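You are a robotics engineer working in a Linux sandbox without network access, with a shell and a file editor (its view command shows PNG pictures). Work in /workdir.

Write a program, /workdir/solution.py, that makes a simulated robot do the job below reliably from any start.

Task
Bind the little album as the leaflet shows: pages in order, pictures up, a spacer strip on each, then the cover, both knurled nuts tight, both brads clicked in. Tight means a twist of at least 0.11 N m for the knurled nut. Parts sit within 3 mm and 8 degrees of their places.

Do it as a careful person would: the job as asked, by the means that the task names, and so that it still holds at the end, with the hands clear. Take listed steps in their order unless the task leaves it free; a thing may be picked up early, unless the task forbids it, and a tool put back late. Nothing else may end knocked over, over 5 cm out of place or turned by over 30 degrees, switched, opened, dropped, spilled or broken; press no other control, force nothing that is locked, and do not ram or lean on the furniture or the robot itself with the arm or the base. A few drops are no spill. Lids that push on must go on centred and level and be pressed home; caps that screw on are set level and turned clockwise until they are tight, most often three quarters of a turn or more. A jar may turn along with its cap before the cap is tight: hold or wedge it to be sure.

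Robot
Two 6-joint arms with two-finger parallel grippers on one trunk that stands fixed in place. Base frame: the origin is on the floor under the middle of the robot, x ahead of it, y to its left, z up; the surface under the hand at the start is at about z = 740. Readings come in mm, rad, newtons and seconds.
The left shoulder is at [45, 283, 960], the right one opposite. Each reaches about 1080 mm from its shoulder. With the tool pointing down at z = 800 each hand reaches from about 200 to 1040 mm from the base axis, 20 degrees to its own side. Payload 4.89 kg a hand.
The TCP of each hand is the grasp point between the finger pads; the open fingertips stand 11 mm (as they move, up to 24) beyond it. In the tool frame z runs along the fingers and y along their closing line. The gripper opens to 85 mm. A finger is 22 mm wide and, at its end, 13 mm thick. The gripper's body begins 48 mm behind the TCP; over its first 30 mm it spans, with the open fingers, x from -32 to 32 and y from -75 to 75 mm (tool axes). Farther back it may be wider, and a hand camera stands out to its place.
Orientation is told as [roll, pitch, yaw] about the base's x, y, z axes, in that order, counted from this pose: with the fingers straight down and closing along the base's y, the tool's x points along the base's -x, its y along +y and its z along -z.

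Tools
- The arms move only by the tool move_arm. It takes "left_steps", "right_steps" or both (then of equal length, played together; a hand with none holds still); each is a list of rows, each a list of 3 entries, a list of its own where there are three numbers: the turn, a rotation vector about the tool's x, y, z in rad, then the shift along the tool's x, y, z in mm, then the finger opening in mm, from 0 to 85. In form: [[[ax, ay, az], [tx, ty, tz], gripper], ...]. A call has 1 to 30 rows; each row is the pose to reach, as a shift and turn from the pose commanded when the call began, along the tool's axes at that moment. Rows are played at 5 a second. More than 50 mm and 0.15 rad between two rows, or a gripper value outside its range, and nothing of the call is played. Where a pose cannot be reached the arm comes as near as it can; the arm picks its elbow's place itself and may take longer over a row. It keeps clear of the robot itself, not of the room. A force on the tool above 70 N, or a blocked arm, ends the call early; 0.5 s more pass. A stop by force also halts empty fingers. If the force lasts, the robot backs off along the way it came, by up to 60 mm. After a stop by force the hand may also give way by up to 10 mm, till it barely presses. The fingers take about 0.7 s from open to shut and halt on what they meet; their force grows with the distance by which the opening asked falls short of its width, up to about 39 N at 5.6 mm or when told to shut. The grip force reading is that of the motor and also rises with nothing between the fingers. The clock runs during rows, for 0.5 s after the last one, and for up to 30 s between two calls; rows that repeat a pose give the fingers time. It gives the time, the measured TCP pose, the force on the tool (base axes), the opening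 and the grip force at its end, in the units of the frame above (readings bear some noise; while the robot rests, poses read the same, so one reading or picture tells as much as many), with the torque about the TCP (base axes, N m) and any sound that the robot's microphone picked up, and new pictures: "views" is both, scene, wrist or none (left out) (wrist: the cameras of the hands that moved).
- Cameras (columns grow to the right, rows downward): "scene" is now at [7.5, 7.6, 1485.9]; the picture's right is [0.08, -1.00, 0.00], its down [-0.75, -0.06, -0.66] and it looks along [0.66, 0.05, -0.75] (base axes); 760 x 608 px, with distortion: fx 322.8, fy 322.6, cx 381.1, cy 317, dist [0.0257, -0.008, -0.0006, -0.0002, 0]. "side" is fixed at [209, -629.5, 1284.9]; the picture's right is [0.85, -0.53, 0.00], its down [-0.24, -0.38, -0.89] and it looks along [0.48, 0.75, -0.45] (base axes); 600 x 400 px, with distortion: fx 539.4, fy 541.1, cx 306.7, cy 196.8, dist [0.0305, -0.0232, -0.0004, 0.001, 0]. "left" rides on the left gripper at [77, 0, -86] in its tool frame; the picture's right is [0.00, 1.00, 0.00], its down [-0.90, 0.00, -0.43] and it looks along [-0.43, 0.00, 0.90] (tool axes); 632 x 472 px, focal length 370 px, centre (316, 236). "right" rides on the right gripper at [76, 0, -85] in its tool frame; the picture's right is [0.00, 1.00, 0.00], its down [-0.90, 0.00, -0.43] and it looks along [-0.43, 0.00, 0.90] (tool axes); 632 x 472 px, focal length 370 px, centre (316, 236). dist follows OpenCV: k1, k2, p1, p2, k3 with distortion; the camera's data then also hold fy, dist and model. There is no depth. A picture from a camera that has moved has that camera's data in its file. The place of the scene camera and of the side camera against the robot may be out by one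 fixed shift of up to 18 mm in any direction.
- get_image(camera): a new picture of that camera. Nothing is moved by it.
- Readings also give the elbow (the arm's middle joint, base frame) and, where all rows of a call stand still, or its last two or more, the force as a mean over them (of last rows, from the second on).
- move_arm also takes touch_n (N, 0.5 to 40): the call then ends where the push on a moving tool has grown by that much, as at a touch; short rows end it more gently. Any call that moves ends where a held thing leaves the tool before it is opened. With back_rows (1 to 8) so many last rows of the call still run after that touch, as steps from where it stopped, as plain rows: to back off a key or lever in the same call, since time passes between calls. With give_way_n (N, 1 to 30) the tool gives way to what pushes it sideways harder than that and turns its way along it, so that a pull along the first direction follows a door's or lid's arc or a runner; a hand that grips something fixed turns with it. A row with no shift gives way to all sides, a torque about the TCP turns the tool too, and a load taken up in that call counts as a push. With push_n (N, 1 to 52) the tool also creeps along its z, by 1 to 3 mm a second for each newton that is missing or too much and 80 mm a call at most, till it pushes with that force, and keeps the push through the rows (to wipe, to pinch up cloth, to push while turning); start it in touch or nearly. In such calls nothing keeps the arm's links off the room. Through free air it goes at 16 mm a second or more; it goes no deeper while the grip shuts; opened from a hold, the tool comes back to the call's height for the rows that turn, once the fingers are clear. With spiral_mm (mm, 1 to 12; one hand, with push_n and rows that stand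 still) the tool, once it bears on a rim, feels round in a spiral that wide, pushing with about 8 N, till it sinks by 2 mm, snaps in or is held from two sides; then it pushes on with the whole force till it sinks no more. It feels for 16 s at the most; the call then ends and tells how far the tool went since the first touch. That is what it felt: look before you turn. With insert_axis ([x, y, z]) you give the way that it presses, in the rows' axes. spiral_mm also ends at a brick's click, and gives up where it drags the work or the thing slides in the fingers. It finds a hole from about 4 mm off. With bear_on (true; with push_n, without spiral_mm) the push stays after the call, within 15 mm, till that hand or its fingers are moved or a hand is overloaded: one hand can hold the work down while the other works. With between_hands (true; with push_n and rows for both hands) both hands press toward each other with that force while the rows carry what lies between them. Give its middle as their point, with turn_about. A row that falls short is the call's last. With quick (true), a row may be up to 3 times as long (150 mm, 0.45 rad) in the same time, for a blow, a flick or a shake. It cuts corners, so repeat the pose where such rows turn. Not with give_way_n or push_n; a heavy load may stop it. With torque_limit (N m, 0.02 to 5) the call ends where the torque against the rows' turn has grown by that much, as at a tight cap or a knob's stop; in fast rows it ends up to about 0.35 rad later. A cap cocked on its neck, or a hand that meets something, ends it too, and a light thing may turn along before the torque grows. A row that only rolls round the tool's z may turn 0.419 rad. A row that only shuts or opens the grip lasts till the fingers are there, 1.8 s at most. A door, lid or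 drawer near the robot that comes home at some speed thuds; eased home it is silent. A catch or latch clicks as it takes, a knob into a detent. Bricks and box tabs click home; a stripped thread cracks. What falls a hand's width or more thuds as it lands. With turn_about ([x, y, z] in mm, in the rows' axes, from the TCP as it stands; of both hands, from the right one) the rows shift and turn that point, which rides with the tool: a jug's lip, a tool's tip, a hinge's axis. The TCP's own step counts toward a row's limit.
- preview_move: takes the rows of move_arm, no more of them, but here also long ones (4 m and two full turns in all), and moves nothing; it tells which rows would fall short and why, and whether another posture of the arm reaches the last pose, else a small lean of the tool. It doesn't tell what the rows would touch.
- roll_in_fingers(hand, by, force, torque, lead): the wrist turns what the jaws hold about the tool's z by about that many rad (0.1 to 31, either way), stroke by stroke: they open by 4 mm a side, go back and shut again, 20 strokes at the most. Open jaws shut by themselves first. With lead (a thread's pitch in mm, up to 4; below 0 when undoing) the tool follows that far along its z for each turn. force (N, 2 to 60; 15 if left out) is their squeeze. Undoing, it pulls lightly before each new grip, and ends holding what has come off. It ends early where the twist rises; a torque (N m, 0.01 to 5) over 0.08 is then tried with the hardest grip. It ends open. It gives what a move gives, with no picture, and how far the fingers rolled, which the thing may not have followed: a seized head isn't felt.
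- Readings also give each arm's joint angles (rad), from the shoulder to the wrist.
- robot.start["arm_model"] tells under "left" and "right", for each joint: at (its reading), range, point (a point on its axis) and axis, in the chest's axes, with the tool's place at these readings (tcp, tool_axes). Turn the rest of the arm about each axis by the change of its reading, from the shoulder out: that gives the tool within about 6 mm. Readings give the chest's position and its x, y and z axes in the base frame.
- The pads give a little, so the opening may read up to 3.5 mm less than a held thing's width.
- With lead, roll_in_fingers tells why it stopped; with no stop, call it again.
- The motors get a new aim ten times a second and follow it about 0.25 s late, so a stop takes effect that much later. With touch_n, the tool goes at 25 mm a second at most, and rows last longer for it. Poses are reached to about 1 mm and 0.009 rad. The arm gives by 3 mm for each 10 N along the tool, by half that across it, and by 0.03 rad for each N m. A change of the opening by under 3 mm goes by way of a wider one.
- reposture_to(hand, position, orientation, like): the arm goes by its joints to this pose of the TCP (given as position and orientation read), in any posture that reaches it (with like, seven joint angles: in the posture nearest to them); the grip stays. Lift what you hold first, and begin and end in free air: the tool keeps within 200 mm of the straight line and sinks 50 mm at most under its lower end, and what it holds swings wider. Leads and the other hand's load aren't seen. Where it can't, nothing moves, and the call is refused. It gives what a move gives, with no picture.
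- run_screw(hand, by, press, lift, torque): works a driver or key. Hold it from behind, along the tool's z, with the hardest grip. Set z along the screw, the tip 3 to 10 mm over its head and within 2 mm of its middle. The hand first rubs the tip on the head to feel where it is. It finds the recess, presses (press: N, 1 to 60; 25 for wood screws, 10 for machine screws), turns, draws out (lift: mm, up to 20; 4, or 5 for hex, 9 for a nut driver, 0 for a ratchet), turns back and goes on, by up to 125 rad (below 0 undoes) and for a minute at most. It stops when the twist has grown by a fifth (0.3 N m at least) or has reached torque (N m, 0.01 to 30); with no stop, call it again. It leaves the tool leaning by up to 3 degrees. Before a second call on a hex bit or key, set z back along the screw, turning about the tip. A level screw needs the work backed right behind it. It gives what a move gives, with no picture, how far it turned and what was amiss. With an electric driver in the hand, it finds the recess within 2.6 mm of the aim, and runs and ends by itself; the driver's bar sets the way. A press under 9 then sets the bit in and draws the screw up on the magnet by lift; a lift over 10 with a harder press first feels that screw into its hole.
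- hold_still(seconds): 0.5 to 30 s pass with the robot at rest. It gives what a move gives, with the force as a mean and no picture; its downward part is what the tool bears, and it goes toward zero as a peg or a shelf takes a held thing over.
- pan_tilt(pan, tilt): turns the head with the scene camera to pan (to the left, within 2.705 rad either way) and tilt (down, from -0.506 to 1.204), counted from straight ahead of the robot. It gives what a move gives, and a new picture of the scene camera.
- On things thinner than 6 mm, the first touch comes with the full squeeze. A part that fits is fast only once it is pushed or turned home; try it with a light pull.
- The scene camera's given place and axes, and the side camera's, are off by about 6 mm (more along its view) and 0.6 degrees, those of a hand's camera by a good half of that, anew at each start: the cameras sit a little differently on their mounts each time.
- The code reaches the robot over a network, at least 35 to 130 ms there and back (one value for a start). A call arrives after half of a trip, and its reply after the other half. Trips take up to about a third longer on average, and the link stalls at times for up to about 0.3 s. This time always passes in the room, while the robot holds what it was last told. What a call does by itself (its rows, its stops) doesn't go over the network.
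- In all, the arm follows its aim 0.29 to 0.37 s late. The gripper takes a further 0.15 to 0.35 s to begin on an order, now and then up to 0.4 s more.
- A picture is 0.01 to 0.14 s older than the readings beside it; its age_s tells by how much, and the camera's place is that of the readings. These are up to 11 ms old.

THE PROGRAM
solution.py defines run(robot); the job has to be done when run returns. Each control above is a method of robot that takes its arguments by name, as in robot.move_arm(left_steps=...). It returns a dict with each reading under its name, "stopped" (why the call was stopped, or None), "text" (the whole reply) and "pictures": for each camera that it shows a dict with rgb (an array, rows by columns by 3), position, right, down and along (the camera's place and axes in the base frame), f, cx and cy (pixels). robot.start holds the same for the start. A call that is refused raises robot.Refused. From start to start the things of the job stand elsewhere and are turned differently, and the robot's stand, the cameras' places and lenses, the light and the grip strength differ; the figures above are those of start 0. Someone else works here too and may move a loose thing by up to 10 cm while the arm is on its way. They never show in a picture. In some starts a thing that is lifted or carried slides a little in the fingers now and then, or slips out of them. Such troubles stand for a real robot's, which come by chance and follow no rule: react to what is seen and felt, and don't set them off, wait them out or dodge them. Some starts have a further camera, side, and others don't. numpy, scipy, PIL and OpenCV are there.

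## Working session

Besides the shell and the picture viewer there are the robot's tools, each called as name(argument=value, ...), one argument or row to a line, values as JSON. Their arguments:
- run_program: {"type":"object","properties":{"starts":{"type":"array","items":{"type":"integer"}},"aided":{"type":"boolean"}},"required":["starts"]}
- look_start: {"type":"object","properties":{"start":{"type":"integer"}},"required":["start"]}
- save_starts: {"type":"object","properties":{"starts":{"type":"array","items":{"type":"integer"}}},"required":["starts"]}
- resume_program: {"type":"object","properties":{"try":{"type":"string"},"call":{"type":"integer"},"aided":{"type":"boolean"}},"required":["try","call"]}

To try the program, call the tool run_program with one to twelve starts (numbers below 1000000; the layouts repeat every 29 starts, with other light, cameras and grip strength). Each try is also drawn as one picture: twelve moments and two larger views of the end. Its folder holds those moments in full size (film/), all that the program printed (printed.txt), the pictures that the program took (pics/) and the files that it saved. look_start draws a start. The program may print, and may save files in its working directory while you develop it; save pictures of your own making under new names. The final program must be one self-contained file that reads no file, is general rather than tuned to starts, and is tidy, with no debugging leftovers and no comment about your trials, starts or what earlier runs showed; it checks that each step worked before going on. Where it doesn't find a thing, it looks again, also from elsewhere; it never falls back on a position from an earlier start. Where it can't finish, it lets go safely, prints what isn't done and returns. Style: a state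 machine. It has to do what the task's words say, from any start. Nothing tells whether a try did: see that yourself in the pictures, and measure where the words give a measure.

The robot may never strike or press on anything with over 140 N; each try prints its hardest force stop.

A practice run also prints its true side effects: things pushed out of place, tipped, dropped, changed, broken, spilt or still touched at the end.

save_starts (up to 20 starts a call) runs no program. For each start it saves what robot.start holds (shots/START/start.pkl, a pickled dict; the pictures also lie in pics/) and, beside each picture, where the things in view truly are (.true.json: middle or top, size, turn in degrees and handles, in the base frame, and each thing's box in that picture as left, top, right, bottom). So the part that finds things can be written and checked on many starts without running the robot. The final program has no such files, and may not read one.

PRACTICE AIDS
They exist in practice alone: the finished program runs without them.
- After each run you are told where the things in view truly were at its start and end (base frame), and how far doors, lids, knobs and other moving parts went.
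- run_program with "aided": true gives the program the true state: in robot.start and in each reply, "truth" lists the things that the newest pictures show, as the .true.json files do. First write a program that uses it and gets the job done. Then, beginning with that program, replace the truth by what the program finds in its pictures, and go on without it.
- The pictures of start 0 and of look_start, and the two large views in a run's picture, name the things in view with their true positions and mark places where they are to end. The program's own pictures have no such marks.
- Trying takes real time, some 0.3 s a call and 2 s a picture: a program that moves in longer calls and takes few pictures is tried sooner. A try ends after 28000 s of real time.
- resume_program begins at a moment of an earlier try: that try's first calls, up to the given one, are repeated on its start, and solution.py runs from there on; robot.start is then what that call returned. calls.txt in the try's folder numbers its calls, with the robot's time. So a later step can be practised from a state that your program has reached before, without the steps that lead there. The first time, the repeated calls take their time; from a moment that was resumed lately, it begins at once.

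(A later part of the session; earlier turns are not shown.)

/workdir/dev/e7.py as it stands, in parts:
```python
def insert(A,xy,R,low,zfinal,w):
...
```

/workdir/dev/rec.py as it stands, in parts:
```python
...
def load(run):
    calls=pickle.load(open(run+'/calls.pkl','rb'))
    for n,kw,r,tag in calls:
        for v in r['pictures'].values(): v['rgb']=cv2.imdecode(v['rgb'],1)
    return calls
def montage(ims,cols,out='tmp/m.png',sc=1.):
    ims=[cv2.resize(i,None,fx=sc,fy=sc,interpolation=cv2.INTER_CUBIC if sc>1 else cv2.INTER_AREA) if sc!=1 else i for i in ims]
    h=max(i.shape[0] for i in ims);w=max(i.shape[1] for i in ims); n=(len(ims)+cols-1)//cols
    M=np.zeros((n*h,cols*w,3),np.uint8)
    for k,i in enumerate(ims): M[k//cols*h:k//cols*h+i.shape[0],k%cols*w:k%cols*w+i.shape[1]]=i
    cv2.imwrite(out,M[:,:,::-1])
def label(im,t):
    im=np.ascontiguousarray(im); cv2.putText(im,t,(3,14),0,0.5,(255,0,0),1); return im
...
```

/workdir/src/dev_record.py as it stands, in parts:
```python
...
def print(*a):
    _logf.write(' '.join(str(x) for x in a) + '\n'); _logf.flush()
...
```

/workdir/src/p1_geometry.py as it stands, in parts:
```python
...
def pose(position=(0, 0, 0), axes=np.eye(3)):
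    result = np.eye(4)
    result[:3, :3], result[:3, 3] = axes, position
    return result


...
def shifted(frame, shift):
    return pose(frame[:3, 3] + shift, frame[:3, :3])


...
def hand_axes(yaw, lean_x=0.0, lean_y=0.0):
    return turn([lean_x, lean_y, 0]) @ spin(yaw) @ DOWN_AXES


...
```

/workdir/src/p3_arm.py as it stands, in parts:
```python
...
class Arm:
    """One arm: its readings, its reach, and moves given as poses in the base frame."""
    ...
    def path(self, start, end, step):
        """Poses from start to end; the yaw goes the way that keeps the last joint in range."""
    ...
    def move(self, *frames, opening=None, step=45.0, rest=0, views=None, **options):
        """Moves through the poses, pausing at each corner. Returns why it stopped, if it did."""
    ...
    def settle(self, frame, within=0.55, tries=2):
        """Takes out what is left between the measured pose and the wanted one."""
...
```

View /workdir/tmp/m.png

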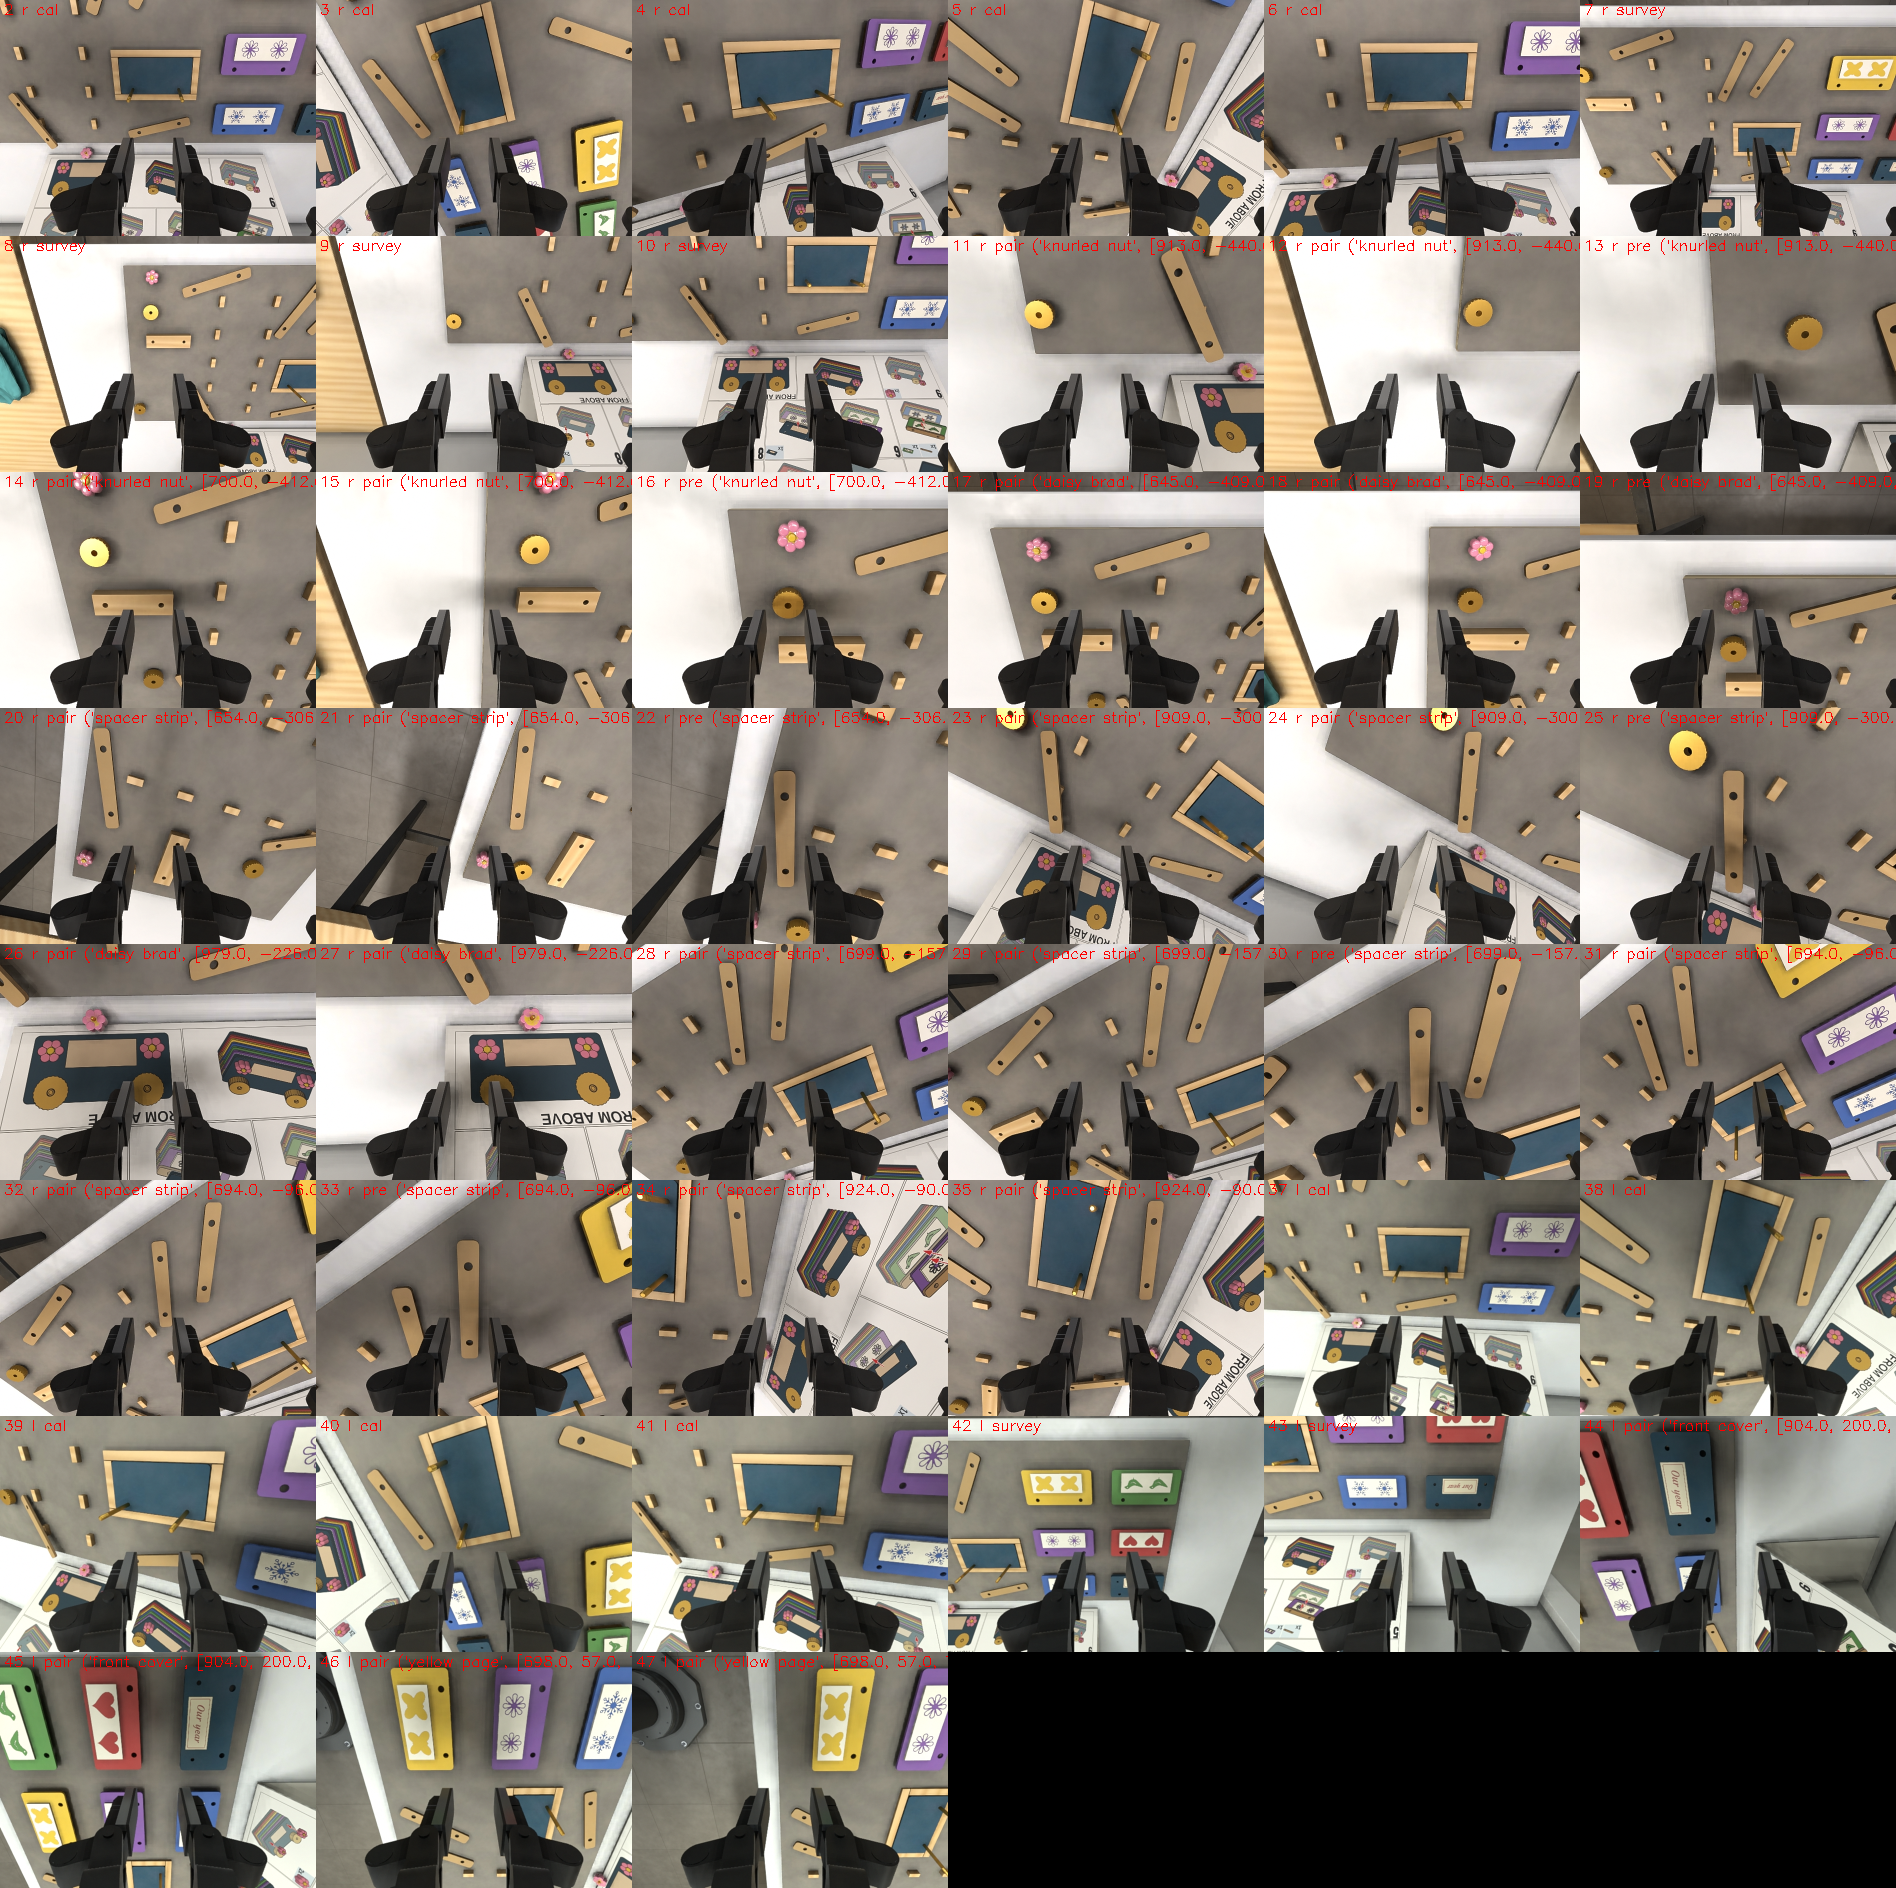

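run_program(
  starts=[37,38,45,48,50,53,55,56],
  aided=true,
)

```text
start 37: the program ran to its end; ended at 111 s after 46 calls; force stops 0; side effects: none; picture: runs/014_start37/film.png
truly, at the start (base frame, mm): red page middle [801.0, 400.0, 761.0], turned -90.0 degrees; spacer strip middle [725.0, -283.0, 748.0], turned -94.0 degrees; yellow page middle [698.0, 257.0, 761.0], turned -90.0 degrees; spacer strip middle [928.0, -20.0, 756.0], turned -94.0 degrees; blue page middle [904.0, 257.0, 761.0], turned -90.0 degrees; spacer strip middle [851.0, -285.0, 747.0], turned -138.0 degrees; green page middle [698.0, 400.0, 761.0], turned -90.0 degrees; spacer strip middle [952.0, -209.0, 751.0], turned -56.0 degrees; purple page middle [801.0, 257.0, 761.0], turned -90.0 degrees; spacer strip middle [899.0, -155.0, 751.0], turned 75.0 degrees; front cover middle [904.0, 400.0, 761.0], turned -90.0 degrees; knurled nut middle [894.0, -3.0, 755.0], turned -34.0 degrees; knurled nut middle [705.0, -250.0, 755.0], turned 78.0 degrees; daisy brad middle [722.0, 140.0, 757.0], turned 28.0 degrees; daisy brad middle [842.0, -50.0, 757.0], turned -77.0 degrees
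truly, at the end (base frame, mm): red page middle [801.0, 400.0, 761.0], turned -90.0 degrees; spacer strip middle [725.0, -283.0, 748.0], turned -94.0 degrees; yellow page middle [698.0, 257.0, 761.0], turned -90.0 degrees; spacer strip middle [928.0, -20.0, 756.0], turned -94.0 degrees; blue page middle [904.0, 257.0, 761.0], turned -90.0 degrees; spacer strip middle [851.0, -285.0, 747.0], turned -138.0 degrees; green page middle [698.0, 400.0, 761.0], turned -90.0 degrees; spacer strip middle [952.0, -209.0, 751.0], turned -56.0 degrees; purple page middle [801.0, 257.0, 761.0], turned -90.0 degrees; spacer strip middle [899.0, -155.0, 751.0], turned 75.0 degrees; front cover middle [904.0, 400.0, 761.0], turned -90.0 degrees; knurled nut middle [894.0, -3.0, 755.0], turned -34.0 degrees; knurled nut middle [705.0, -250.0, 755.0], turned 78.0 degrees; daisy brad middle [722.0, 140.0, 757.0], turned 28.0 degrees; daisy brad middle [842.0, -50.0, 757.0], turned -77.0 degrees; album project board middle [793.0, 105.0, 750.0], turned -90.0 degrees

start 38: the program ran to its end; ended at 111 s after 48 calls; force stops 0; side effects: none; picture: runs/014_start38/film.png
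truly, at the start (base frame, mm): red page middle [701.0, 300.0, 761.0], turned -90.0 degrees; spacer strip middle [626.0, -5.0, 751.0], turned -151.0 degrees; yellow page middle [598.0, 157.0, 761.0], turned -90.0 degrees; spacer strip middle [869.0, -289.0, 742.0], turned -88.0 degrees; blue page middle [804.0, 157.0, 761.0], turned -90.0 degrees; spacer strip middle [806.0, -370.0, 742.0], turned -176.0 degrees; green page middle [598.0, 300.0, 761.0], turned -90.0 degrees; spacer strip middle [682.0, -249.0, 751.0], turned -89.0 degrees; purple page middle [701.0, 157.0, 761.0], turned -90.0 degrees; spacer strip middle [784.0, -174.0, 751.0], turned -89.0 degrees; front cover middle [804.0, 300.0, 761.0], turned -90.0 degrees; knurled nut middle [658.0, -131.0, 755.0], turned -149.0 degrees; knurled nut middle [806.0, -232.0, 755.0], turned -129.0 degrees; daisy brad middle [608.0, -230.0, 757.0], turned -143.0 degrees; daisy brad middle [580.0, -149.0, 757.0], turned 29.0 degrees; album project board middle [693.0, 5.0, 750.0], turned -90.0 degrees
truly, at the end (base frame, mm): red page middle [701.0, 300.0, 761.0], turned -90.0 degrees; spacer strip middle [626.0, -5.0, 751.0], turned -151.0 degrees; yellow page middle [598.0, 157.0, 761.0], turned -90.0 degrees; spacer strip middle [869.0, -289.0, 742.0], turned -88.0 degrees; blue page middle [804.0, 157.0, 761.0], turned -90.0 degrees; spacer strip middle [806.0, -370.0, 742.0], turned -176.0 degrees; green page middle [598.0, 300.0, 761.0], turned -90.0 degrees; spacer strip middle [682.0, -249.0, 751.0], turned -89.0 degrees; purple page middle [701.0, 157.0, 761.0], turned -90.0 degrees; spacer strip middle [784.0, -174.0, 751.0], turned -89.0 degrees; front cover middle [804.0, 300.0, 761.0], turned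 -90.0 degrees; knurled nut middle [658.0, -131.0, 755.0], turned -149.0 degrees; knurled nut middle [806.0, -232.0, 755.0], turned -129.0 degrees; daisy brad middle [608.0, -230.0, 757.0], turned -143.0 degrees; daisy brad middle [580.0, -149.0, 757.0], turned 29.0 degrees; album project board middle [693.0, 5.0, 750.0], turned -90.0 degrees

start 45: the program ran to its end; ended at 112 s after 48 calls; force stops 0; side effects: none; picture: runs/014_start45/film.png
truly, at the start (base frame, mm): red page middle [651.0, 350.0, 761.0], turned -90.0 degrees; spacer strip middle [551.0, 69.0, 751.0], turned 25.0 degrees; yellow page middle [548.0, 207.0, 761.0], turned -90.0 degrees; spacer strip middle [591.0, -323.0, 747.0], turned -21.0 degrees; blue page middle [754.0, 207.0, 761.0], turned -90.0 degrees; spacer strip middle [758.0, -283.0, 751.0], turned 49.0 degrees; green page middle [548.0, 350.0, 761.0], turned -90.0 degrees; spacer strip middle [482.0, -165.0, 751.0], turned 102.0 degrees; purple page middle [651.0, 207.0, 761.0], turned -90.0 degrees; spacer strip middle [676.0, -205.0, 751.0], turned 53.0 degrees; front cover middle [754.0, 350.0, 761.0], turned -90.0 degrees; knurled nut middle [615.0, -2.0, 755.0], turned -26.0 degrees; knurled nut middle [818.0, -184.0, 748.0], turned -5.0 degrees; daisy brad middle [549.0, -179.0, 757.0], turned -89.0 degrees; daisy brad middle [507.0, -290.0, 757.0], turned -73.0 degrees; back cover middle [683.0, 55.0, 778.0], turned -90.0 degrees
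truly, at the end (base frame, mm): red page middle [651.0, 350.0, 761.0], turned -90.0 degrees; spacer strip middle [551.0, 69.0, 751.0], turned 25.0 degrees; yellow page middle [548.0, 207.0, 761.0], turned -90.0 degrees; spacer strip middle [591.0, -323.0, 747.0], turned -21.0 degrees; blue page middle [754.0, 207.0, 761.0], turned -90.0 degrees; spacer strip middle [758.0, -283.0, 751.0], turned 49.0 degrees; green page middle [548.0, 350.0, 761.0], turned -90.0 degrees; spacer strip middle [482.0, -165.0, 751.0], turned 102.0 degrees; purple page middle [651.0, 207.0, 761.0], turned -90.0 degrees; spacer strip middle [676.0, -205.0, 751.0], turned 53.0 degrees; front cover middle [754.0, 350.0, 761.0], turned -90.0 degrees; knurled nut middle [615.0, -2.0, 755.0], turned -26.0 degrees; knurled nut middle [818.0, -184.0, 748.0], turned -5.0 degrees; daisy brad middle [549.0, -179.0, 757.0], turned -89.0 degrees; daisy brad middle [507.0, -290.0, 757.0], turned -73.0 degrees; album project board middle [643.0, 55.0, 750.0], turned -90.0 degrees

start 48: the program ran to its end; ended at 111 s after 48 calls; force stops 0; side effects: none; picture: runs/014_start48/film.png
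truly, at the start (base frame, mm): red page middle [751.0, 250.0, 761.0], turned -90.0 degrees; spacer strip middle [597.0, -303.0, 751.0], turned 46.0 degrees; yellow page middle [648.0, 107.0, 761.0], turned -90.0 degrees; spacer strip middle [686.0, -161.0, 758.0], turned -169.0 degrees; blue page middle [854.0, 107.0, 761.0], turned -90.0 degrees; spacer strip middle [657.0, -431.0, 742.0], turned 0.0 degrees; green page middle [648.0, 250.0, 761.0], turned -90.0 degrees; spacer strip middle [900.0, -353.0, 751.0], turned -28.0 degrees; purple page middle [751.0, 107.0, 761.0], turned -90.0 degrees; spacer strip middle [752.0, -210.0, 751.0], turned 132.0 degrees; front cover middle [854.0, 250.0, 761.0], turned -90.0 degrees; knurled nut middle [872.0, -53.0, 755.0], turned 167.0 degrees; knurled nut middle [812.0, -446.0, 746.0], turned -94.0 degrees; daisy brad middle [871.0, -253.0, 757.0], turned 8.0 degrees; daisy brad middle [710.0, -89.0, 757.0], turned -170.0 degrees; album project board middle [743.0, -45.0, 750.0], turned -90.0 degrees
truly, at the end (base frame, mm): red page middle [751.0, 250.0, 761.0], turned -90.0 degrees; spacer strip middle [597.0, -303.0, 751.0], turned 46.0 degrees; yellow page middle [648.0, 107.0, 761.0], turned -90.0 degrees; spacer strip middle [686.0, -161.0, 758.0], turned -169.0 degrees; blue page middle [854.0, 107.0, 761.0], turned -90.0 degrees; spacer strip middle [657.0, -431.0, 742.0], turned 0.0 degrees; green page middle [648.0, 250.0, 761.0], turned -90.0 degrees; spacer strip middle [900.0, -353.0, 751.0], turned -28.0 degrees; purple page middle [751.0, 107.0, 761.0], turned -90.0 degrees; spacer strip middle [752.0, -210.0, 751.0], turned 132.0 degrees; front cover middle [854.0, 250.0, 761.0], turned -90.0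 degrees; knurled nut middle [872.0, -53.0, 755.0], turned 167.0 degrees; knurled nut middle [812.0, -446.0, 746.0], turned -94.0 degrees; daisy brad middle [871.0, -253.0, 757.0], turned 8.0 degrees; daisy brad middle [710.0, -89.0, 757.0], turned -170.0 degrees; album project board middle [743.0, -45.0, 750.0], turned -90.0 degrees

start 50: the program ran to its end; ended at 113 s after 49 calls; force stops 0; side effects: none; picture: runs/014_start50/film.png
truly, at the start (base frame, mm): red page middle [601.0, 250.0, 761.0], turned -90.0 degrees; spacer strip middle [630.0, -458.0, 742.0], turned 54.0 degrees; yellow page middle [498.0, 107.0, 761.0], turned -90.0 degrees; spacer strip middle [489.0, -32.0, 751.0], turned -122.0 degrees; blue page middle [704.0, 107.0, 761.0], turned -90.0 degrees; spacer strip middle [448.0, -321.0, 751.0], turned 53.0 degrees; green page middle [498.0, 250.0, 761.0], turned -90.0 degrees; spacer strip middle [536.0, -86.0, 751.0], turned 146.0 degrees; purple page middle [601.0, 107.0, 761.0], turned -90.0 degrees; spacer strip middle [722.0, -362.0, 751.0], turned -119.0 degrees; front cover middle [704.0, 250.0, 761.0], turned -90.0 degrees; knurled nut middle [693.0, -249.0, 755.0], turned -16.0 degrees; knurled nut middle [626.0, -265.0, 755.0], turned 75.0 degrees; daisy brad middle [612.0, -143.0, 757.0], turned 3.0 degrees; daisy brad middle [589.0, -227.0, 757.0], turned 11.0 degrees; album leaflet middle [877.0, 12.0, 873.0], turned -92.0 degrees
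truly, at the end (base frame, mm): red page middle [601.0, 250.0, 761.0], turned -90.0 degrees; spacer strip middle [630.0, -458.0, 742.0], turned 54.0 degrees; yellow page middle [498.0, 107.0, 761.0], turned -90.0 degrees; spacer strip middle [489.0, -32.0, 751.0], turned -122.0 degrees; blue page middle [704.0, 107.0, 761.0], turned -90.0 degrees; spacer strip middle [448.0, -321.0, 751.0], turned 53.0 degrees; green page middle [498.0, 250.0, 761.0], turned -90.0 degrees; spacer strip middle [536.0, -86.0, 751.0], turned 146.0 degrees; purple page middle [601.0, 107.0, 761.0], turned -90.0 degrees; spacer strip middle [722.0, -362.0, 751.0], turned -119.0 degrees; front cover middle [704.0, 250.0, 761.0], turned -90.0 degrees; knurled nut middle [693.0, -249.0, 755.0], turned -16.0 degrees; knurled nut middle [626.0, -265.0, 755.0], turned 75.0 degrees; daisy brad middle [612.0, -143.0, 757.0], turned 3.0 degrees; daisy brad middle [589.0, -227.0, 757.0], turned 11.0 degrees; album project board middle [593.0, -45.0, 750.0], turned -90.0 degrees

start 53: the program ran to its end; ended at 115 s after 47 calls; force stops 0; side effects: none; picture: runs/014_start53/film.png
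truly, at the start (base frame, mm): red page middle [801.0, 200.0, 761.0], turned -90.0 degrees; spacer strip middle [807.0, -470.0, 749.0], turned -65.0 degrees; yellow page middle [698.0, 57.0, 761.0], turned -90.0 degrees; spacer strip middle [917.0, -92.0, 751.0], turned -65.0 degrees; blue page middle [904.0, 57.0, 761.0], turned -90.0 degrees; spacer strip middle [704.0, -241.0, 756.0], turned -112.0 degrees; green page middle [698.0, 200.0, 761.0], turned -90.0 degrees; spacer strip middle [895.0, -293.0, 757.0], turned 143.0 degrees; purple page middle [801.0, 57.0, 761.0], turned -90.0 degrees; spacer strip middle [932.0, -392.0, 751.0], turned -169.0 degrees; front cover middle [904.0, 200.0, 761.0], turned -90.0 degrees; knurled nut middle [701.0, -446.0, 755.0], turned -174.0 degrees; knurled nut middle [941.0, -271.0, 755.0], turned 77.0 degrees; daisy brad middle [680.0, -149.0, 757.0], turned -132.0 degrees; daisy brad middle [904.0, -473.0, 748.0], turned -130.0 degrees; album project board middle [793.0, -95.0, 750.0], turned -90.0 degrees
truly, at the end (base frame, mm): red page middle [801.0, 200.0, 761.0], turned -90.0 degrees; spacer strip middle [807.0, -470.0, 749.0], turned -65.0 degrees; yellow page middle [698.0, 57.0, 761.0], turned -90.0 degrees; spacer strip middle [917.0, -92.0, 751.0], turned -65.0 degrees; blue page middle [904.0, 57.0, 761.0], turned -90.0 degrees; spacer strip middle [704.0, -241.0, 756.0], turned -112.0 degrees; green page middle [698.0, 200.0, 761.0], turned -90.0 degrees; spacer strip middle [895.0, -293.0, 757.0], turned 143.0 degrees; purple page middle [801.0, 57.0, 761.0], turned -90.0 degrees; spacer strip middle [932.0, -392.0, 751.0], turned -169.0 degrees; front cover middle [904.0, 200.0, 761.0], turned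 -90.0 degrees; knurled nut middle [701.0, -446.0, 755.0], turned -174.0 degrees; knurled nut middle [941.0, -271.0, 755.0], turned 77.0 degrees; daisy brad middle [680.0, -149.0, 757.0], turned -132.0 degrees; daisy brad middle [904.0, -473.0, 748.0], turned -130.0 degrees; album project board middle [793.0, -95.0, 750.0], turned -90.0 degrees

start 55: the program ran to its end; ended at 111 s after 46 calls; force stops 0; side effects: none; picture: runs/014_start55/film.png
truly, at the start (base frame, mm): red page middle [801.0, 400.0, 761.0], turned -90.0 degrees; spacer strip middle [820.0, -247.0, 751.0], turned 129.0 degrees; yellow page middle [698.0, 257.0, 761.0], turned -90.0 degrees; spacer strip middle [681.0, 112.0, 751.0], turned 67.0 degrees; blue page middle [904.0, 257.0, 761.0], turned -90.0 degrees; spacer strip middle [734.0, 53.0, 751.0], turned -162.0 degrees; green page middle [698.0, 400.0, 761.0], turned -90.0 degrees; spacer strip middle [714.0, -67.0, 751.0], turned -99.0 degrees; purple page middle [801.0, 257.0, 761.0], turned -90.0 degrees; spacer strip middle [940.0, 57.0, 751.0], turned 63.0 degrees; front cover middle [904.0, 400.0, 761.0], turned -90.0 degrees; knurled nut middle [1013.0, -157.0, 746.0], turned -9.0 degrees; knurled nut middle [668.0, -179.0, 755.0], turned -107.0 degrees; daisy brad middle [949.0, -39.0, 757.0], turned -122.0 degrees; daisy brad middle [807.0, -145.0, 757.0], turned -99.0 degrees; album project board middle [793.0, 105.0, 750.0], turned -90.0 degrees
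truly, at the end (base frame, mm): red page middle [801.0, 400.0, 761.0], turned -90.0 degrees; spacer strip middle [820.0, -247.0, 751.0], turned 129.0 degrees; yellow page middle [698.0, 257.0, 761.0], turned -90.0 degrees; spacer strip middle [681.0, 112.0, 751.0], turned 67.0 degrees; blue page middle [904.0, 257.0, 761.0], turned -90.0 degrees; spacer strip middle [734.0, 53.0, 751.0], turned -162.0 degrees; green page middle [698.0, 400.0, 761.0], turned -90.0 degrees; spacer strip middle [714.0, -67.0, 751.0], turned -99.0 degrees; purple page middle [801.0, 257.0, 761.0], turned -90.0 degrees; spacer strip middle [940.0, 57.0, 751.0], turned 63.0 degrees; front cover middle [904.0, 400.0, 761.0], turned -90.0 degrees; knurled nut middle [1013.0, -157.0, 746.0], turned -9.0 degrees; knurled nut middle [668.0, -179.0, 755.0], turned -107.0 degrees; daisy brad middle [949.0, -39.0, 757.0], turned -122.0 degrees; daisy brad middle [807.0, -145.0, 757.0], turned -99.0 degrees; album project board middle [793.0, 105.0, 750.0], turned -90.0 degrees

start 56: the program ran to its end; ended at 111 s after 47 calls; force stops 0; side effects: none; picture: runs/014_start56/film.png
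truly, at the start (base frame, mm): red page middle [801.0, 350.0, 761.0], turned -90.0 degrees; spacer strip middle [697.0, -62.0, 757.0], turned -83.0 degrees; yellow page middle [698.0, 207.0, 761.0], turned -90.0 degrees; spacer strip middle [652.0, 57.0, 751.0], turned -85.0 degrees; blue page middle [904.0, 207.0, 761.0], turned -90.0 degrees; spacer strip middle [904.0, -308.0, 750.0], turned 62.0 degrees; green page middle [698.0, 350.0, 761.0], turned -90.0 degrees; spacer strip middle [890.0, -69.0, 757.0], turned 146.0 degrees; purple page middle [801.0, 207.0, 761.0], turned -90.0 degrees; spacer strip middle [732.0, -345.0, 747.0], turned -54.0 degrees; front cover middle [904.0, 350.0, 761.0], turned -90.0 degrees; knurled nut middle [939.0, 24.0, 755.0], turned -122.0 degrees; knurled nut middle [830.0, -176.0, 755.0], turned 119.0 degrees; daisy brad middle [964.0, -226.0, 748.0], turned 55.0 degrees; daisy brad middle [770.0, 5.0, 757.0], turned -89.0 degrees; album project board middle [793.0, 55.0, 750.0], turned -90.0 degrees
truly, at the end (base frame, mm): red page middle [801.0, 350.0, 761.0], turned -90.0 degrees; spacer strip middle [697.0, -62.0, 757.0], turned -83.0 degrees; yellow page middle [698.0, 207.0, 761.0], turned -90.0 degrees; spacer strip middle [652.0, 57.0, 751.0], turned -85.0 degrees; blue page middle [904.0, 207.0, 761.0], turned -90.0 degrees; spacer strip middle [904.0, -308.0, 750.0], turned 62.0 degrees; green page middle [698.0, 350.0, 761.0], turned -90.0 degrees; spacer strip middle [890.0, -69.0, 757.0], turned 146.0 degrees; purple page middle [801.0, 207.0, 761.0], turned -90.0 degrees; spacer strip middle [732.0, -345.0, 747.0], turned -54.0 degrees; front cover middle [904.0, 350.0, 761.0], turned -90.0 degrees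; knurled nut middle [939.0, 24.0, 755.0], turned -122.0 degrees; knurled nut middle [804.0, -240.0, 755.0], turned 113.0 degrees; daisy brad middle [964.0, -226.0, 748.0], turned 55.0 degrees; daisy brad middle [770.0, 5.0, 757.0], turned -89.0 degrees; album project board middle [793.0, 55.0, 750.0], turned -90.0 degrees
```

```bash
cd /workdir; cat > tmp/l.py <<'EOF'
import sys,glob,pickle,json,numpy as np
sys.path.insert(0,'dev')
from rec import *
ims=[]
for run in sorted(glob.glob('runs/01[34]_*')):
    C=load(run); known={}
    for n,kw,r,tag in C:
        for t in r.get('truth') or []: known[t['name']]=t
    B=np.array(known['purple page']['centre'])+[32,-152,-12.]
    print(run,B,[(k,(np.array(t['centre'])-B).round(),t['size'],t['yaw'],t['tilt']) for k,t in known.items() if not any(w in k for w in('page','cover','strip','nut','brad','board'))])
    for n,kw,r,tag in C:
        if 'brad' in tag:
            nm,c,yaw,tl=eval(tag.split(' ',1)[1]); v=r['pictures']['right']
            if tl==0 and not(tag.startswith('pre') and len(ims)<12): continue
            q=np.array([v['right'],v['down'],v['along']])@(c-v['position']); u=(q[:2]/q[2]*370+[316,236]).astype(int); h=int(20*370/q[2])
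            ims.append(label(cv2.resize(v['rgb'][max(0,u[1]-h):u[1]+h,u[0]-h:u[0]+h],(300,300),interpolation=cv2.INTER_CUBIC),f'{run[9:]} {tag[:4]} y{yaw} t{tl}'))
montage(ims,6)
print(known['daisy brad'],known['knurled nut'],known['spacer strip'],known['red page'],known['front cover'])
EOF
python tmp/l.py
```

```text
runs/013_start1 [833. -95. 749.] [('album leaflet', array([250.,   0., 124.]), [420.0, 193.0, 265.0], -90.0, 0), ('folded teal baby t-shirt', array([ -25., -661.,   21.]), [163.0, 178.0, 20.0], -89.0, 0)]
runs/013_start15 [633. -95. 749.] [('album leaflet', array([242.,  11., 124.]), [420.0, 193.0, 265.0], -90.0, 0), ('folded teal baby t-shirt', array([ -26., -661.,   21.]), [163.0, 178.0, 20.0], -89.0, 0)]
runs/013_start18 [783. -95. 749.] [('album leaflet', array([240.,  44., 124.]), [420.0, 193.0, 265.0], -90.0, 0), ('folded teal baby t-shirt', array([ -26., -661.,   21.]), [163.0, 178.0, 20.0], -89.0, 0)]
runs/013_start4 [633. -95. 749.] [('album leaflet', array([246.,  15., 124.]), [420.0, 193.0, 265.0], -89.0, 0), ('folded teal baby t-shirt', array([ -25., -661.,   21.]), [163.0, 178.0, 20.0], -89.0, 0)]
runs/014_start37 [833. 105. 749.] [('folded teal baby t-shirt', array([ -26., -661.,   21.]), [163.0, 178.0, 20.0], -89.0, 0), ('album leaflet', array([248.,  25., 124.]), [420.0, 193.0, 265.0], -91.0, 0)]
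runs/014_start38 [733.   5. 749.] [('album leaflet', array([248.,   4., 124.]), [420.0, 193.0, 265.0], -90.0, 0), ('folded teal baby t-shirt', array([ -26., -661.,   21.]), [163.0, 178.0, 20.0], -89.0, 0)]
runs/014_start45 [683.  55. 749.] [('album leaflet', array([245.,   3., 124.]), [420.0, 193.0, 265.0], -89.0, 0), ('folded teal baby t-shirt', array([ -26., -661.,   21.]), [163.0, 178.0, 20.0], -89.0, 0)]
runs/014_start48 [783. -45. 749.] [('album leaflet', array([248.,   1., 124.]), [420.0, 193.0, 265.0], -91.0, 0), ('folded teal baby t-shirt', array([ -26., -661.,   21.]), [163.0, 178.0, 20.0], -89.0, 0)]
runs/014_start50 [633. -45. 749.] [('album leaflet', array([244.,  57., 124.]), [420.0, 193.0, 265.0], -92.0, 0), ('folded teal baby t-shirt', array([ -26., -661.,   21.]), [163.0, 178.0, 20.0], -89.0, 0)]
runs/014_start53 [833. -95. 749.] [('folded teal baby t-shirt', array([ -22., -656.,    1.]), [163.0, 178.0, 20.0], -91.0, 0), ('album leaflet', array([244.,  49., 124.]), [420.0, 193.0, 265.0], -90.0, 0)]
runs/014_start55 [833. 105. 749.] [('folded teal baby t-shirt', array([ -26., -661.,   21.]), [163.0, 178.0, 20.0], -89.0, 0), ('album leaflet', array([250.,   0., 124.]), [420.0, 193.0, 265.0], -90.0, 0)]
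runs/014_start56 [833.  55. 749.] [('album leaflet', array([250.,   0., 124.]), [420.0, 193.0, 265.0], -90.0, 0), ('folded teal baby t-shirt', array([ -26., -661.,   21.]), [163.0, 178.0, 20.0], -89.0, 0)]
{'name': 'daisy brad', 'centre': [770.0, 5.0, 757.0], 'size': [21.0, 18.0, 16.0], 'yaw': -89.0, 'tilt': 0, 'foot_top_z': [749.0, 765.0]} {'name': 'knurled nut', 'centre': [804.0, -240.0, 755.0], 'size': [23.0, 23.0, 12.0], 'yaw': 113.0, 'tilt': 0, 'foot_top_z': [749.0, 761.0]} {'name': 'spacer strip', 'centre': [732.0, -345.0, 747.0], 'size': [110.0, 16.0, 4.0], 'yaw': -54.0, 'tilt': 6, 'foot_top_z': [740.0, 754.0]} {'name': 'red page', 'centre': [801.0, 350.0, 761.0], 'size': [110.0, 56.0, 7.0], 'yaw': -90.0, 'tilt': 0, 'foot_top_z': [758.0, 765.0]} {'name': 'front cover', 'centre': [904.0, 350.0, 761.0], 'size': [110.0, 56.0, 6.0], 'yaw': -90.0, 'tilt': 0, 'foot_top_z': [758.0, 764.0]}
```

View /workdir/tmp/m.png

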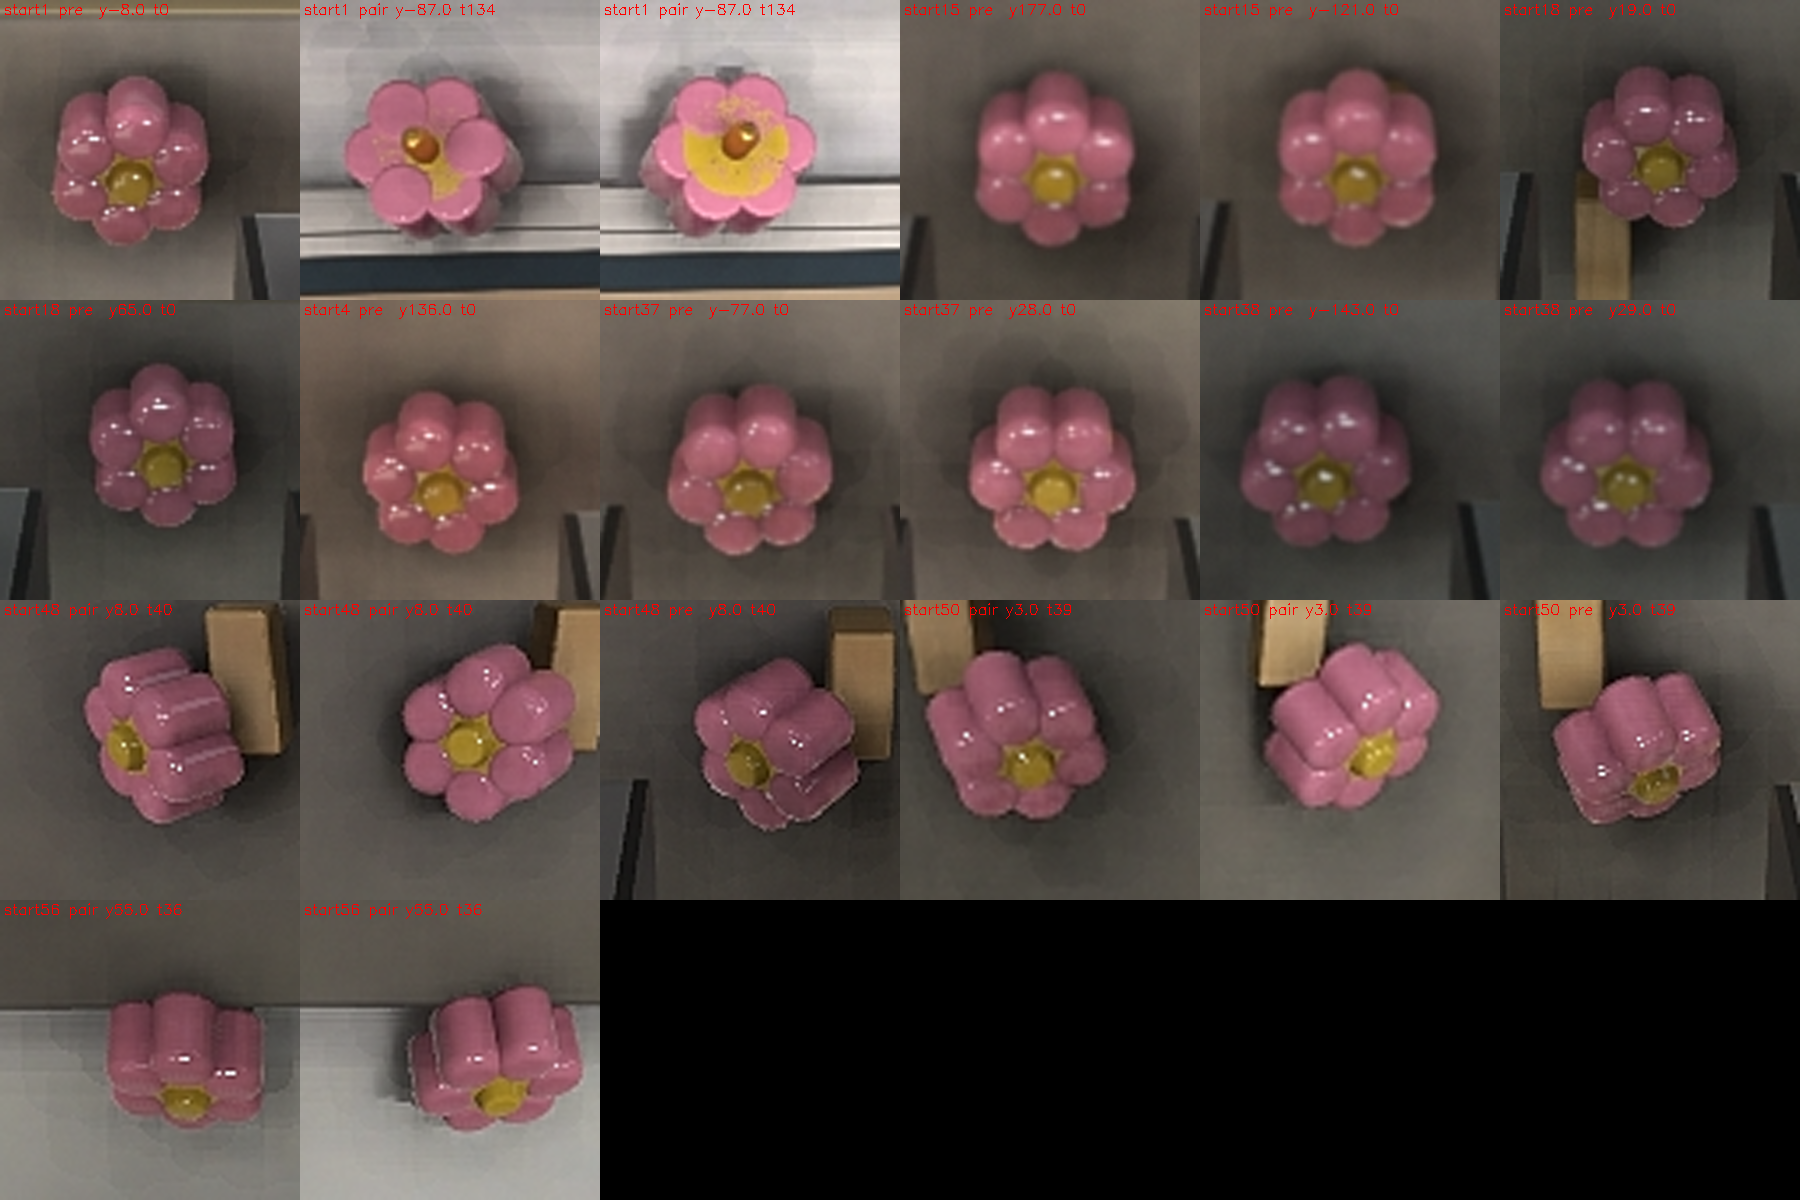

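```bash
cd /workdir; cat > dev/e10.py <<'EOF'
def run(robot):
    L,R=Arm(robot,'left'),Arm(robot,'right'); B=np.array([733,5,749.])
    L.move(pose([480,480,980],hand_axes(0)))
    def at(x,y,z,yaw=0): return pose(B+[x,y,z+23.9],hand_axes(yaw))
    def truth(): 
        R.move(views='wrist'); print([(t['name'][:6],(np.array(t['centre'])-B).tolist(),t['yaw'],t['tilt']) for t in R.reply['truth'] if 'strip' in t['name'] or 'board' in t['name']])
    R.move(at(-180,-330,60),opening=0); R.move(at(-180,-330,8)); R.move(at(-180,-330,-4),touch_n=3,step=3); print('BOARD',R.tcp[2,3]-B[2]-23.9)
    R.move(at(-180,-330,45),at(-80,-286,45)); R.move(at(-80,-286,0),touch_n=3,step=3); print('BLOCK',R.tcp[2,3]-B[2]-23.9)
    R.move(at(-80,-286,45),at(-170,-385,45))
    for yaw in (0,math.pi/2):
        for d in ((2,5,8) if yaw==0 else (5,)):
            R.move(at(-170,-380,-d,yaw)); R.settle(at(-170,-380,-d,yaw))
            R.move(at(-170,-360,-d,yaw),touch_n=2,step=1); print('SIDE',yaw,d,R.tcp[:3,3]-B-[0,-360,23.9])
            R.move(at(-170,-380,-d,yaw))
    # drag the strips that lie along the board's edges
    R.move(at(-170,-380,50,math.pi/2),at(73,-379,50,0)); truth()
    R.move(at(73,-379,3,0)); R.move(at(73,-379,-10,0),touch_n=3,step=2); print('ON',R.tcp[2,3]-B[2]-23.9)
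    R.move(shifted(R.aim,[0,-20,0]),step=2,push_n=4)
    R.move(at(73,-395,50,0)); truth()
    R.move(at(139,-300,50,math.pi/2)); R.move(at(139,-300,3,math.pi/2)); R.move(at(139,-300,-10,math.pi/2),touch_n=3,step=2); print('ON',R.tcp[2,3]-B[2]-23.9)
    R.move(shifted(R.aim,[20,0,0]),step=2,push_n=4)
    R.move(at(150,-300,50,math.pi/2)); truth()
EOF
cat src/p1_geometry.py src/p3_arm.py dev/e10.py src/dev_record.py > solution.py
```

```text
(no output)
```

run_program(
  starts=[9],
  aided=true,
)

```text
start 9: the program ran to its end; ended at 66 s after 37 calls; force stops 0; side effects: none; picture: runs/015_start9/film.png
truly, at the start (base frame, mm): red page middle [701.0, 300.0, 761.0], turned -90.0 degrees; spacer strip middle [626.0, -5.0, 751.0], turned -151.0 degrees; yellow page middle [598.0, 157.0, 761.0], turned -90.0 degrees; spacer strip middle [869.0, -289.0, 742.0], turned -88.0 degrees; blue page middle [804.0, 157.0, 761.0], turned -90.0 degrees; spacer strip middle [806.0, -370.0, 742.0], turned -176.0 degrees; green page middle [598.0, 300.0, 761.0], turned -90.0 degrees; spacer strip middle [682.0, -249.0, 751.0], turned -89.0 degrees; purple page middle [701.0, 157.0, 761.0], turned -90.0 degrees; spacer strip middle [784.0, -174.0, 751.0], turned -89.0 degrees; front cover middle [804.0, 300.0, 761.0], turned -90.0 degrees; knurled nut middle [658.0, -131.0, 755.0], turned -149.0 degrees; knurled nut middle [806.0, -232.0, 755.0], turned -129.0 degrees; daisy brad middle [608.0, -230.0, 757.0], turned -143.0 degrees; daisy brad middle [580.0, -149.0, 757.0], turned 29.0 degrees; back cover middle [733.0, 5.0, 778.0], turned -90.0 degrees
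truly, at the end (base frame, mm): red page middle [701.0, 300.0, 761.0], turned -90.0 degrees; spacer strip middle [626.0, -5.0, 751.0], turned -151.0 degrees; yellow page middle [598.0, 157.0, 761.0], turned -90.0 degrees; spacer strip middle [888.0, -289.0, 742.0], turned -88.0 degrees; blue page middle [804.0, 157.0, 761.0], turned -90.0 degrees; spacer strip middle [805.0, -389.0, 742.0], turned -176.0 degrees; green page middle [598.0, 300.0, 761.0], turned -90.0 degrees; spacer strip middle [682.0, -249.0, 751.0], turned -89.0 degrees; purple page middle [701.0, 157.0, 761.0], turned -90.0 degrees; spacer strip middle [784.0, -174.0, 751.0], turned -89.0 degrees; front cover middle [804.0, 300.0, 761.0], turned -90.0 degrees; knurled nut middle [658.0, -131.0, 755.0], turned -149.0 degrees; knurled nut middle [806.0, -232.0, 755.0], turned -129.0 degrees; daisy brad middle [608.0, -230.0, 757.0], turned -143.0 degrees; daisy brad middle [580.0, -149.0, 757.0], turned 29.0 degrees; album leaflet middle [981.0, 9.0, 873.0], turned -90.0 degrees
```

```bash
cd /workdir; grep -v "^   #" runs/015_start9/log.txt; grep "push_n\|touch_n" runs/015_start9/log.txt | cut -c1-170
```

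```text
BOARD -0.10000000000004405
BLOCK 11.999999999999979
SIDE 0 2 [-170.6  -10.    -1.3]
SIDE 0 5 [-170.6  -11.6   -4.7]
SIDE 0 8 [-170.6  -11.6   -8.1]
SIDE 1.5707963267948966 5 [-170.6  -11.    -4.5]
[('spacer', [-107.0, -10.0, 2.0], -151.0, 0), ('spacer', [136.0, -294.0, -7.0], -88.0, 0), ('spacer', [73.0, -375.0, -7.0], -176.0, 0), ('spacer', [-51.0, -254.0, 2.0], -89.0, 0), ('spacer', [51.0, -179.0, 2.0], -89.0, 0)]
ON -5.199999999999953
[('spacer', [-107.0, -10.0, 2.0], -151.0, 0), ('spacer', [136.0, -294.0, -7.0], -88.0, 0), ('spacer', [72.0, -394.0, -7.0], -176.0, 0), ('spacer', [-51.0, -254.0, 2.0], -89.0, 0), ('spacer', [51.0, -179.0, 2.0], -89.0, 0)]
ON -5.100000000000044
[('spacer', [-107.0, -10.0, 2.0], -151.0, 0), ('spacer', [155.0, -294.0, -7.0], -88.0, 0), ('spacer', [72.0, -394.0, -7.0], -176.0, 0), ('spacer', [-51.0, -254.0, 2.0], -89.0, 0), ('spacer', [51.0, -179.0, 2.0], -89.0, 0)]
cpu 0.33035890999999984
   #4 t7 r n5 g0 {'touch_n': 3} [552.8, -324.1, 772.8] [0.002, 0.0, 0.0] w 0.0 26.3 F [0.2, -0.3, 0.7] Tz -0.02 ['stopped in row 5 (right hand): the force on the tool cha
   #6 t12 r n15 g0 {'touch_n': 3} [653.8, -280.1, 784.9] [0.002, 0.0, 0.0] w 0.0 26.5 F [-0.1, 0.7, 1.1] Tz 0.0 ['stopped in row 13 (right hand): the force on the tool ch
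   #10 t20 r n21 g0 {'touch_n': 2} [562.4, -365.0, 771.6] [0.002, 0.0, 0.0] w 0.0 26.2 F [0.4, 0.4, 2.1] Tz 0.03 ['stopped in row 13 (right hand): the force on the tool c
   #14 t25 r n20 g0 {'touch_n': 2} [562.4, -366.6, 768.2] [0.0, 0.0, 0.0] w 0.0 26.1 F [-0.3, -0.9, 0.1] Tz -0.02 ['stopped in row 11 (right hand): the force on the tool 
   #18 t31 r n21 g0 {'touch_n': 2} [562.4, -366.6, 764.8] [0.0, 0.0, 0.0] w 0.0 25.8 F [-1.3, -1.0, -0.4] Tz 0.01 ['stopped in row 12 (right hand): the force on the tool 
   #23 t41 r n20 g0 {'touch_n': 2} [562.4, -366.0, 768.4] [0.002, 0.0, 1.571] w 0.0 26.6 F [0.1, -1.0, -0.5] Tz -0.02 ['stopped in row 12 (right hand): the force on the t
   #28 t49 r n7 g0 {'touch_n': 3} [805.6, -373.9, 767.7] [0.0, 0.0, 0.002] w 0.0 26.3 F [0.7, 0.4, 0.0] Tz -0.01 ['stopped in row 6 (right hand): the force on the tool ch
   #29 t52 r n10 g0 {'push_n': 4} [805.9, -393.6, 767.7] [0.004, -0.002, 0.002] w 0.0 23.9 F [-0.8, 1.0, 3.5] Tz -0.02 
   #34 t61 r n7 g0 {'touch_n': 3} [871.7, -294.6, 767.8] [0.003, -0.004, 1.567] w 0.0 26.3 F [0.3, 0.1, 0.7] Tz 0.0 ['stopped in row 7 (right hand): the force on the tool
   #35 t63 r n10 g0 {'push_n': 4} [891.1, -294.7, 767.6] [0.005, -0.002, 1.567] w 0.0 24.0 F [-2.2, 0.2, 3.9] Tz -0.03 
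```

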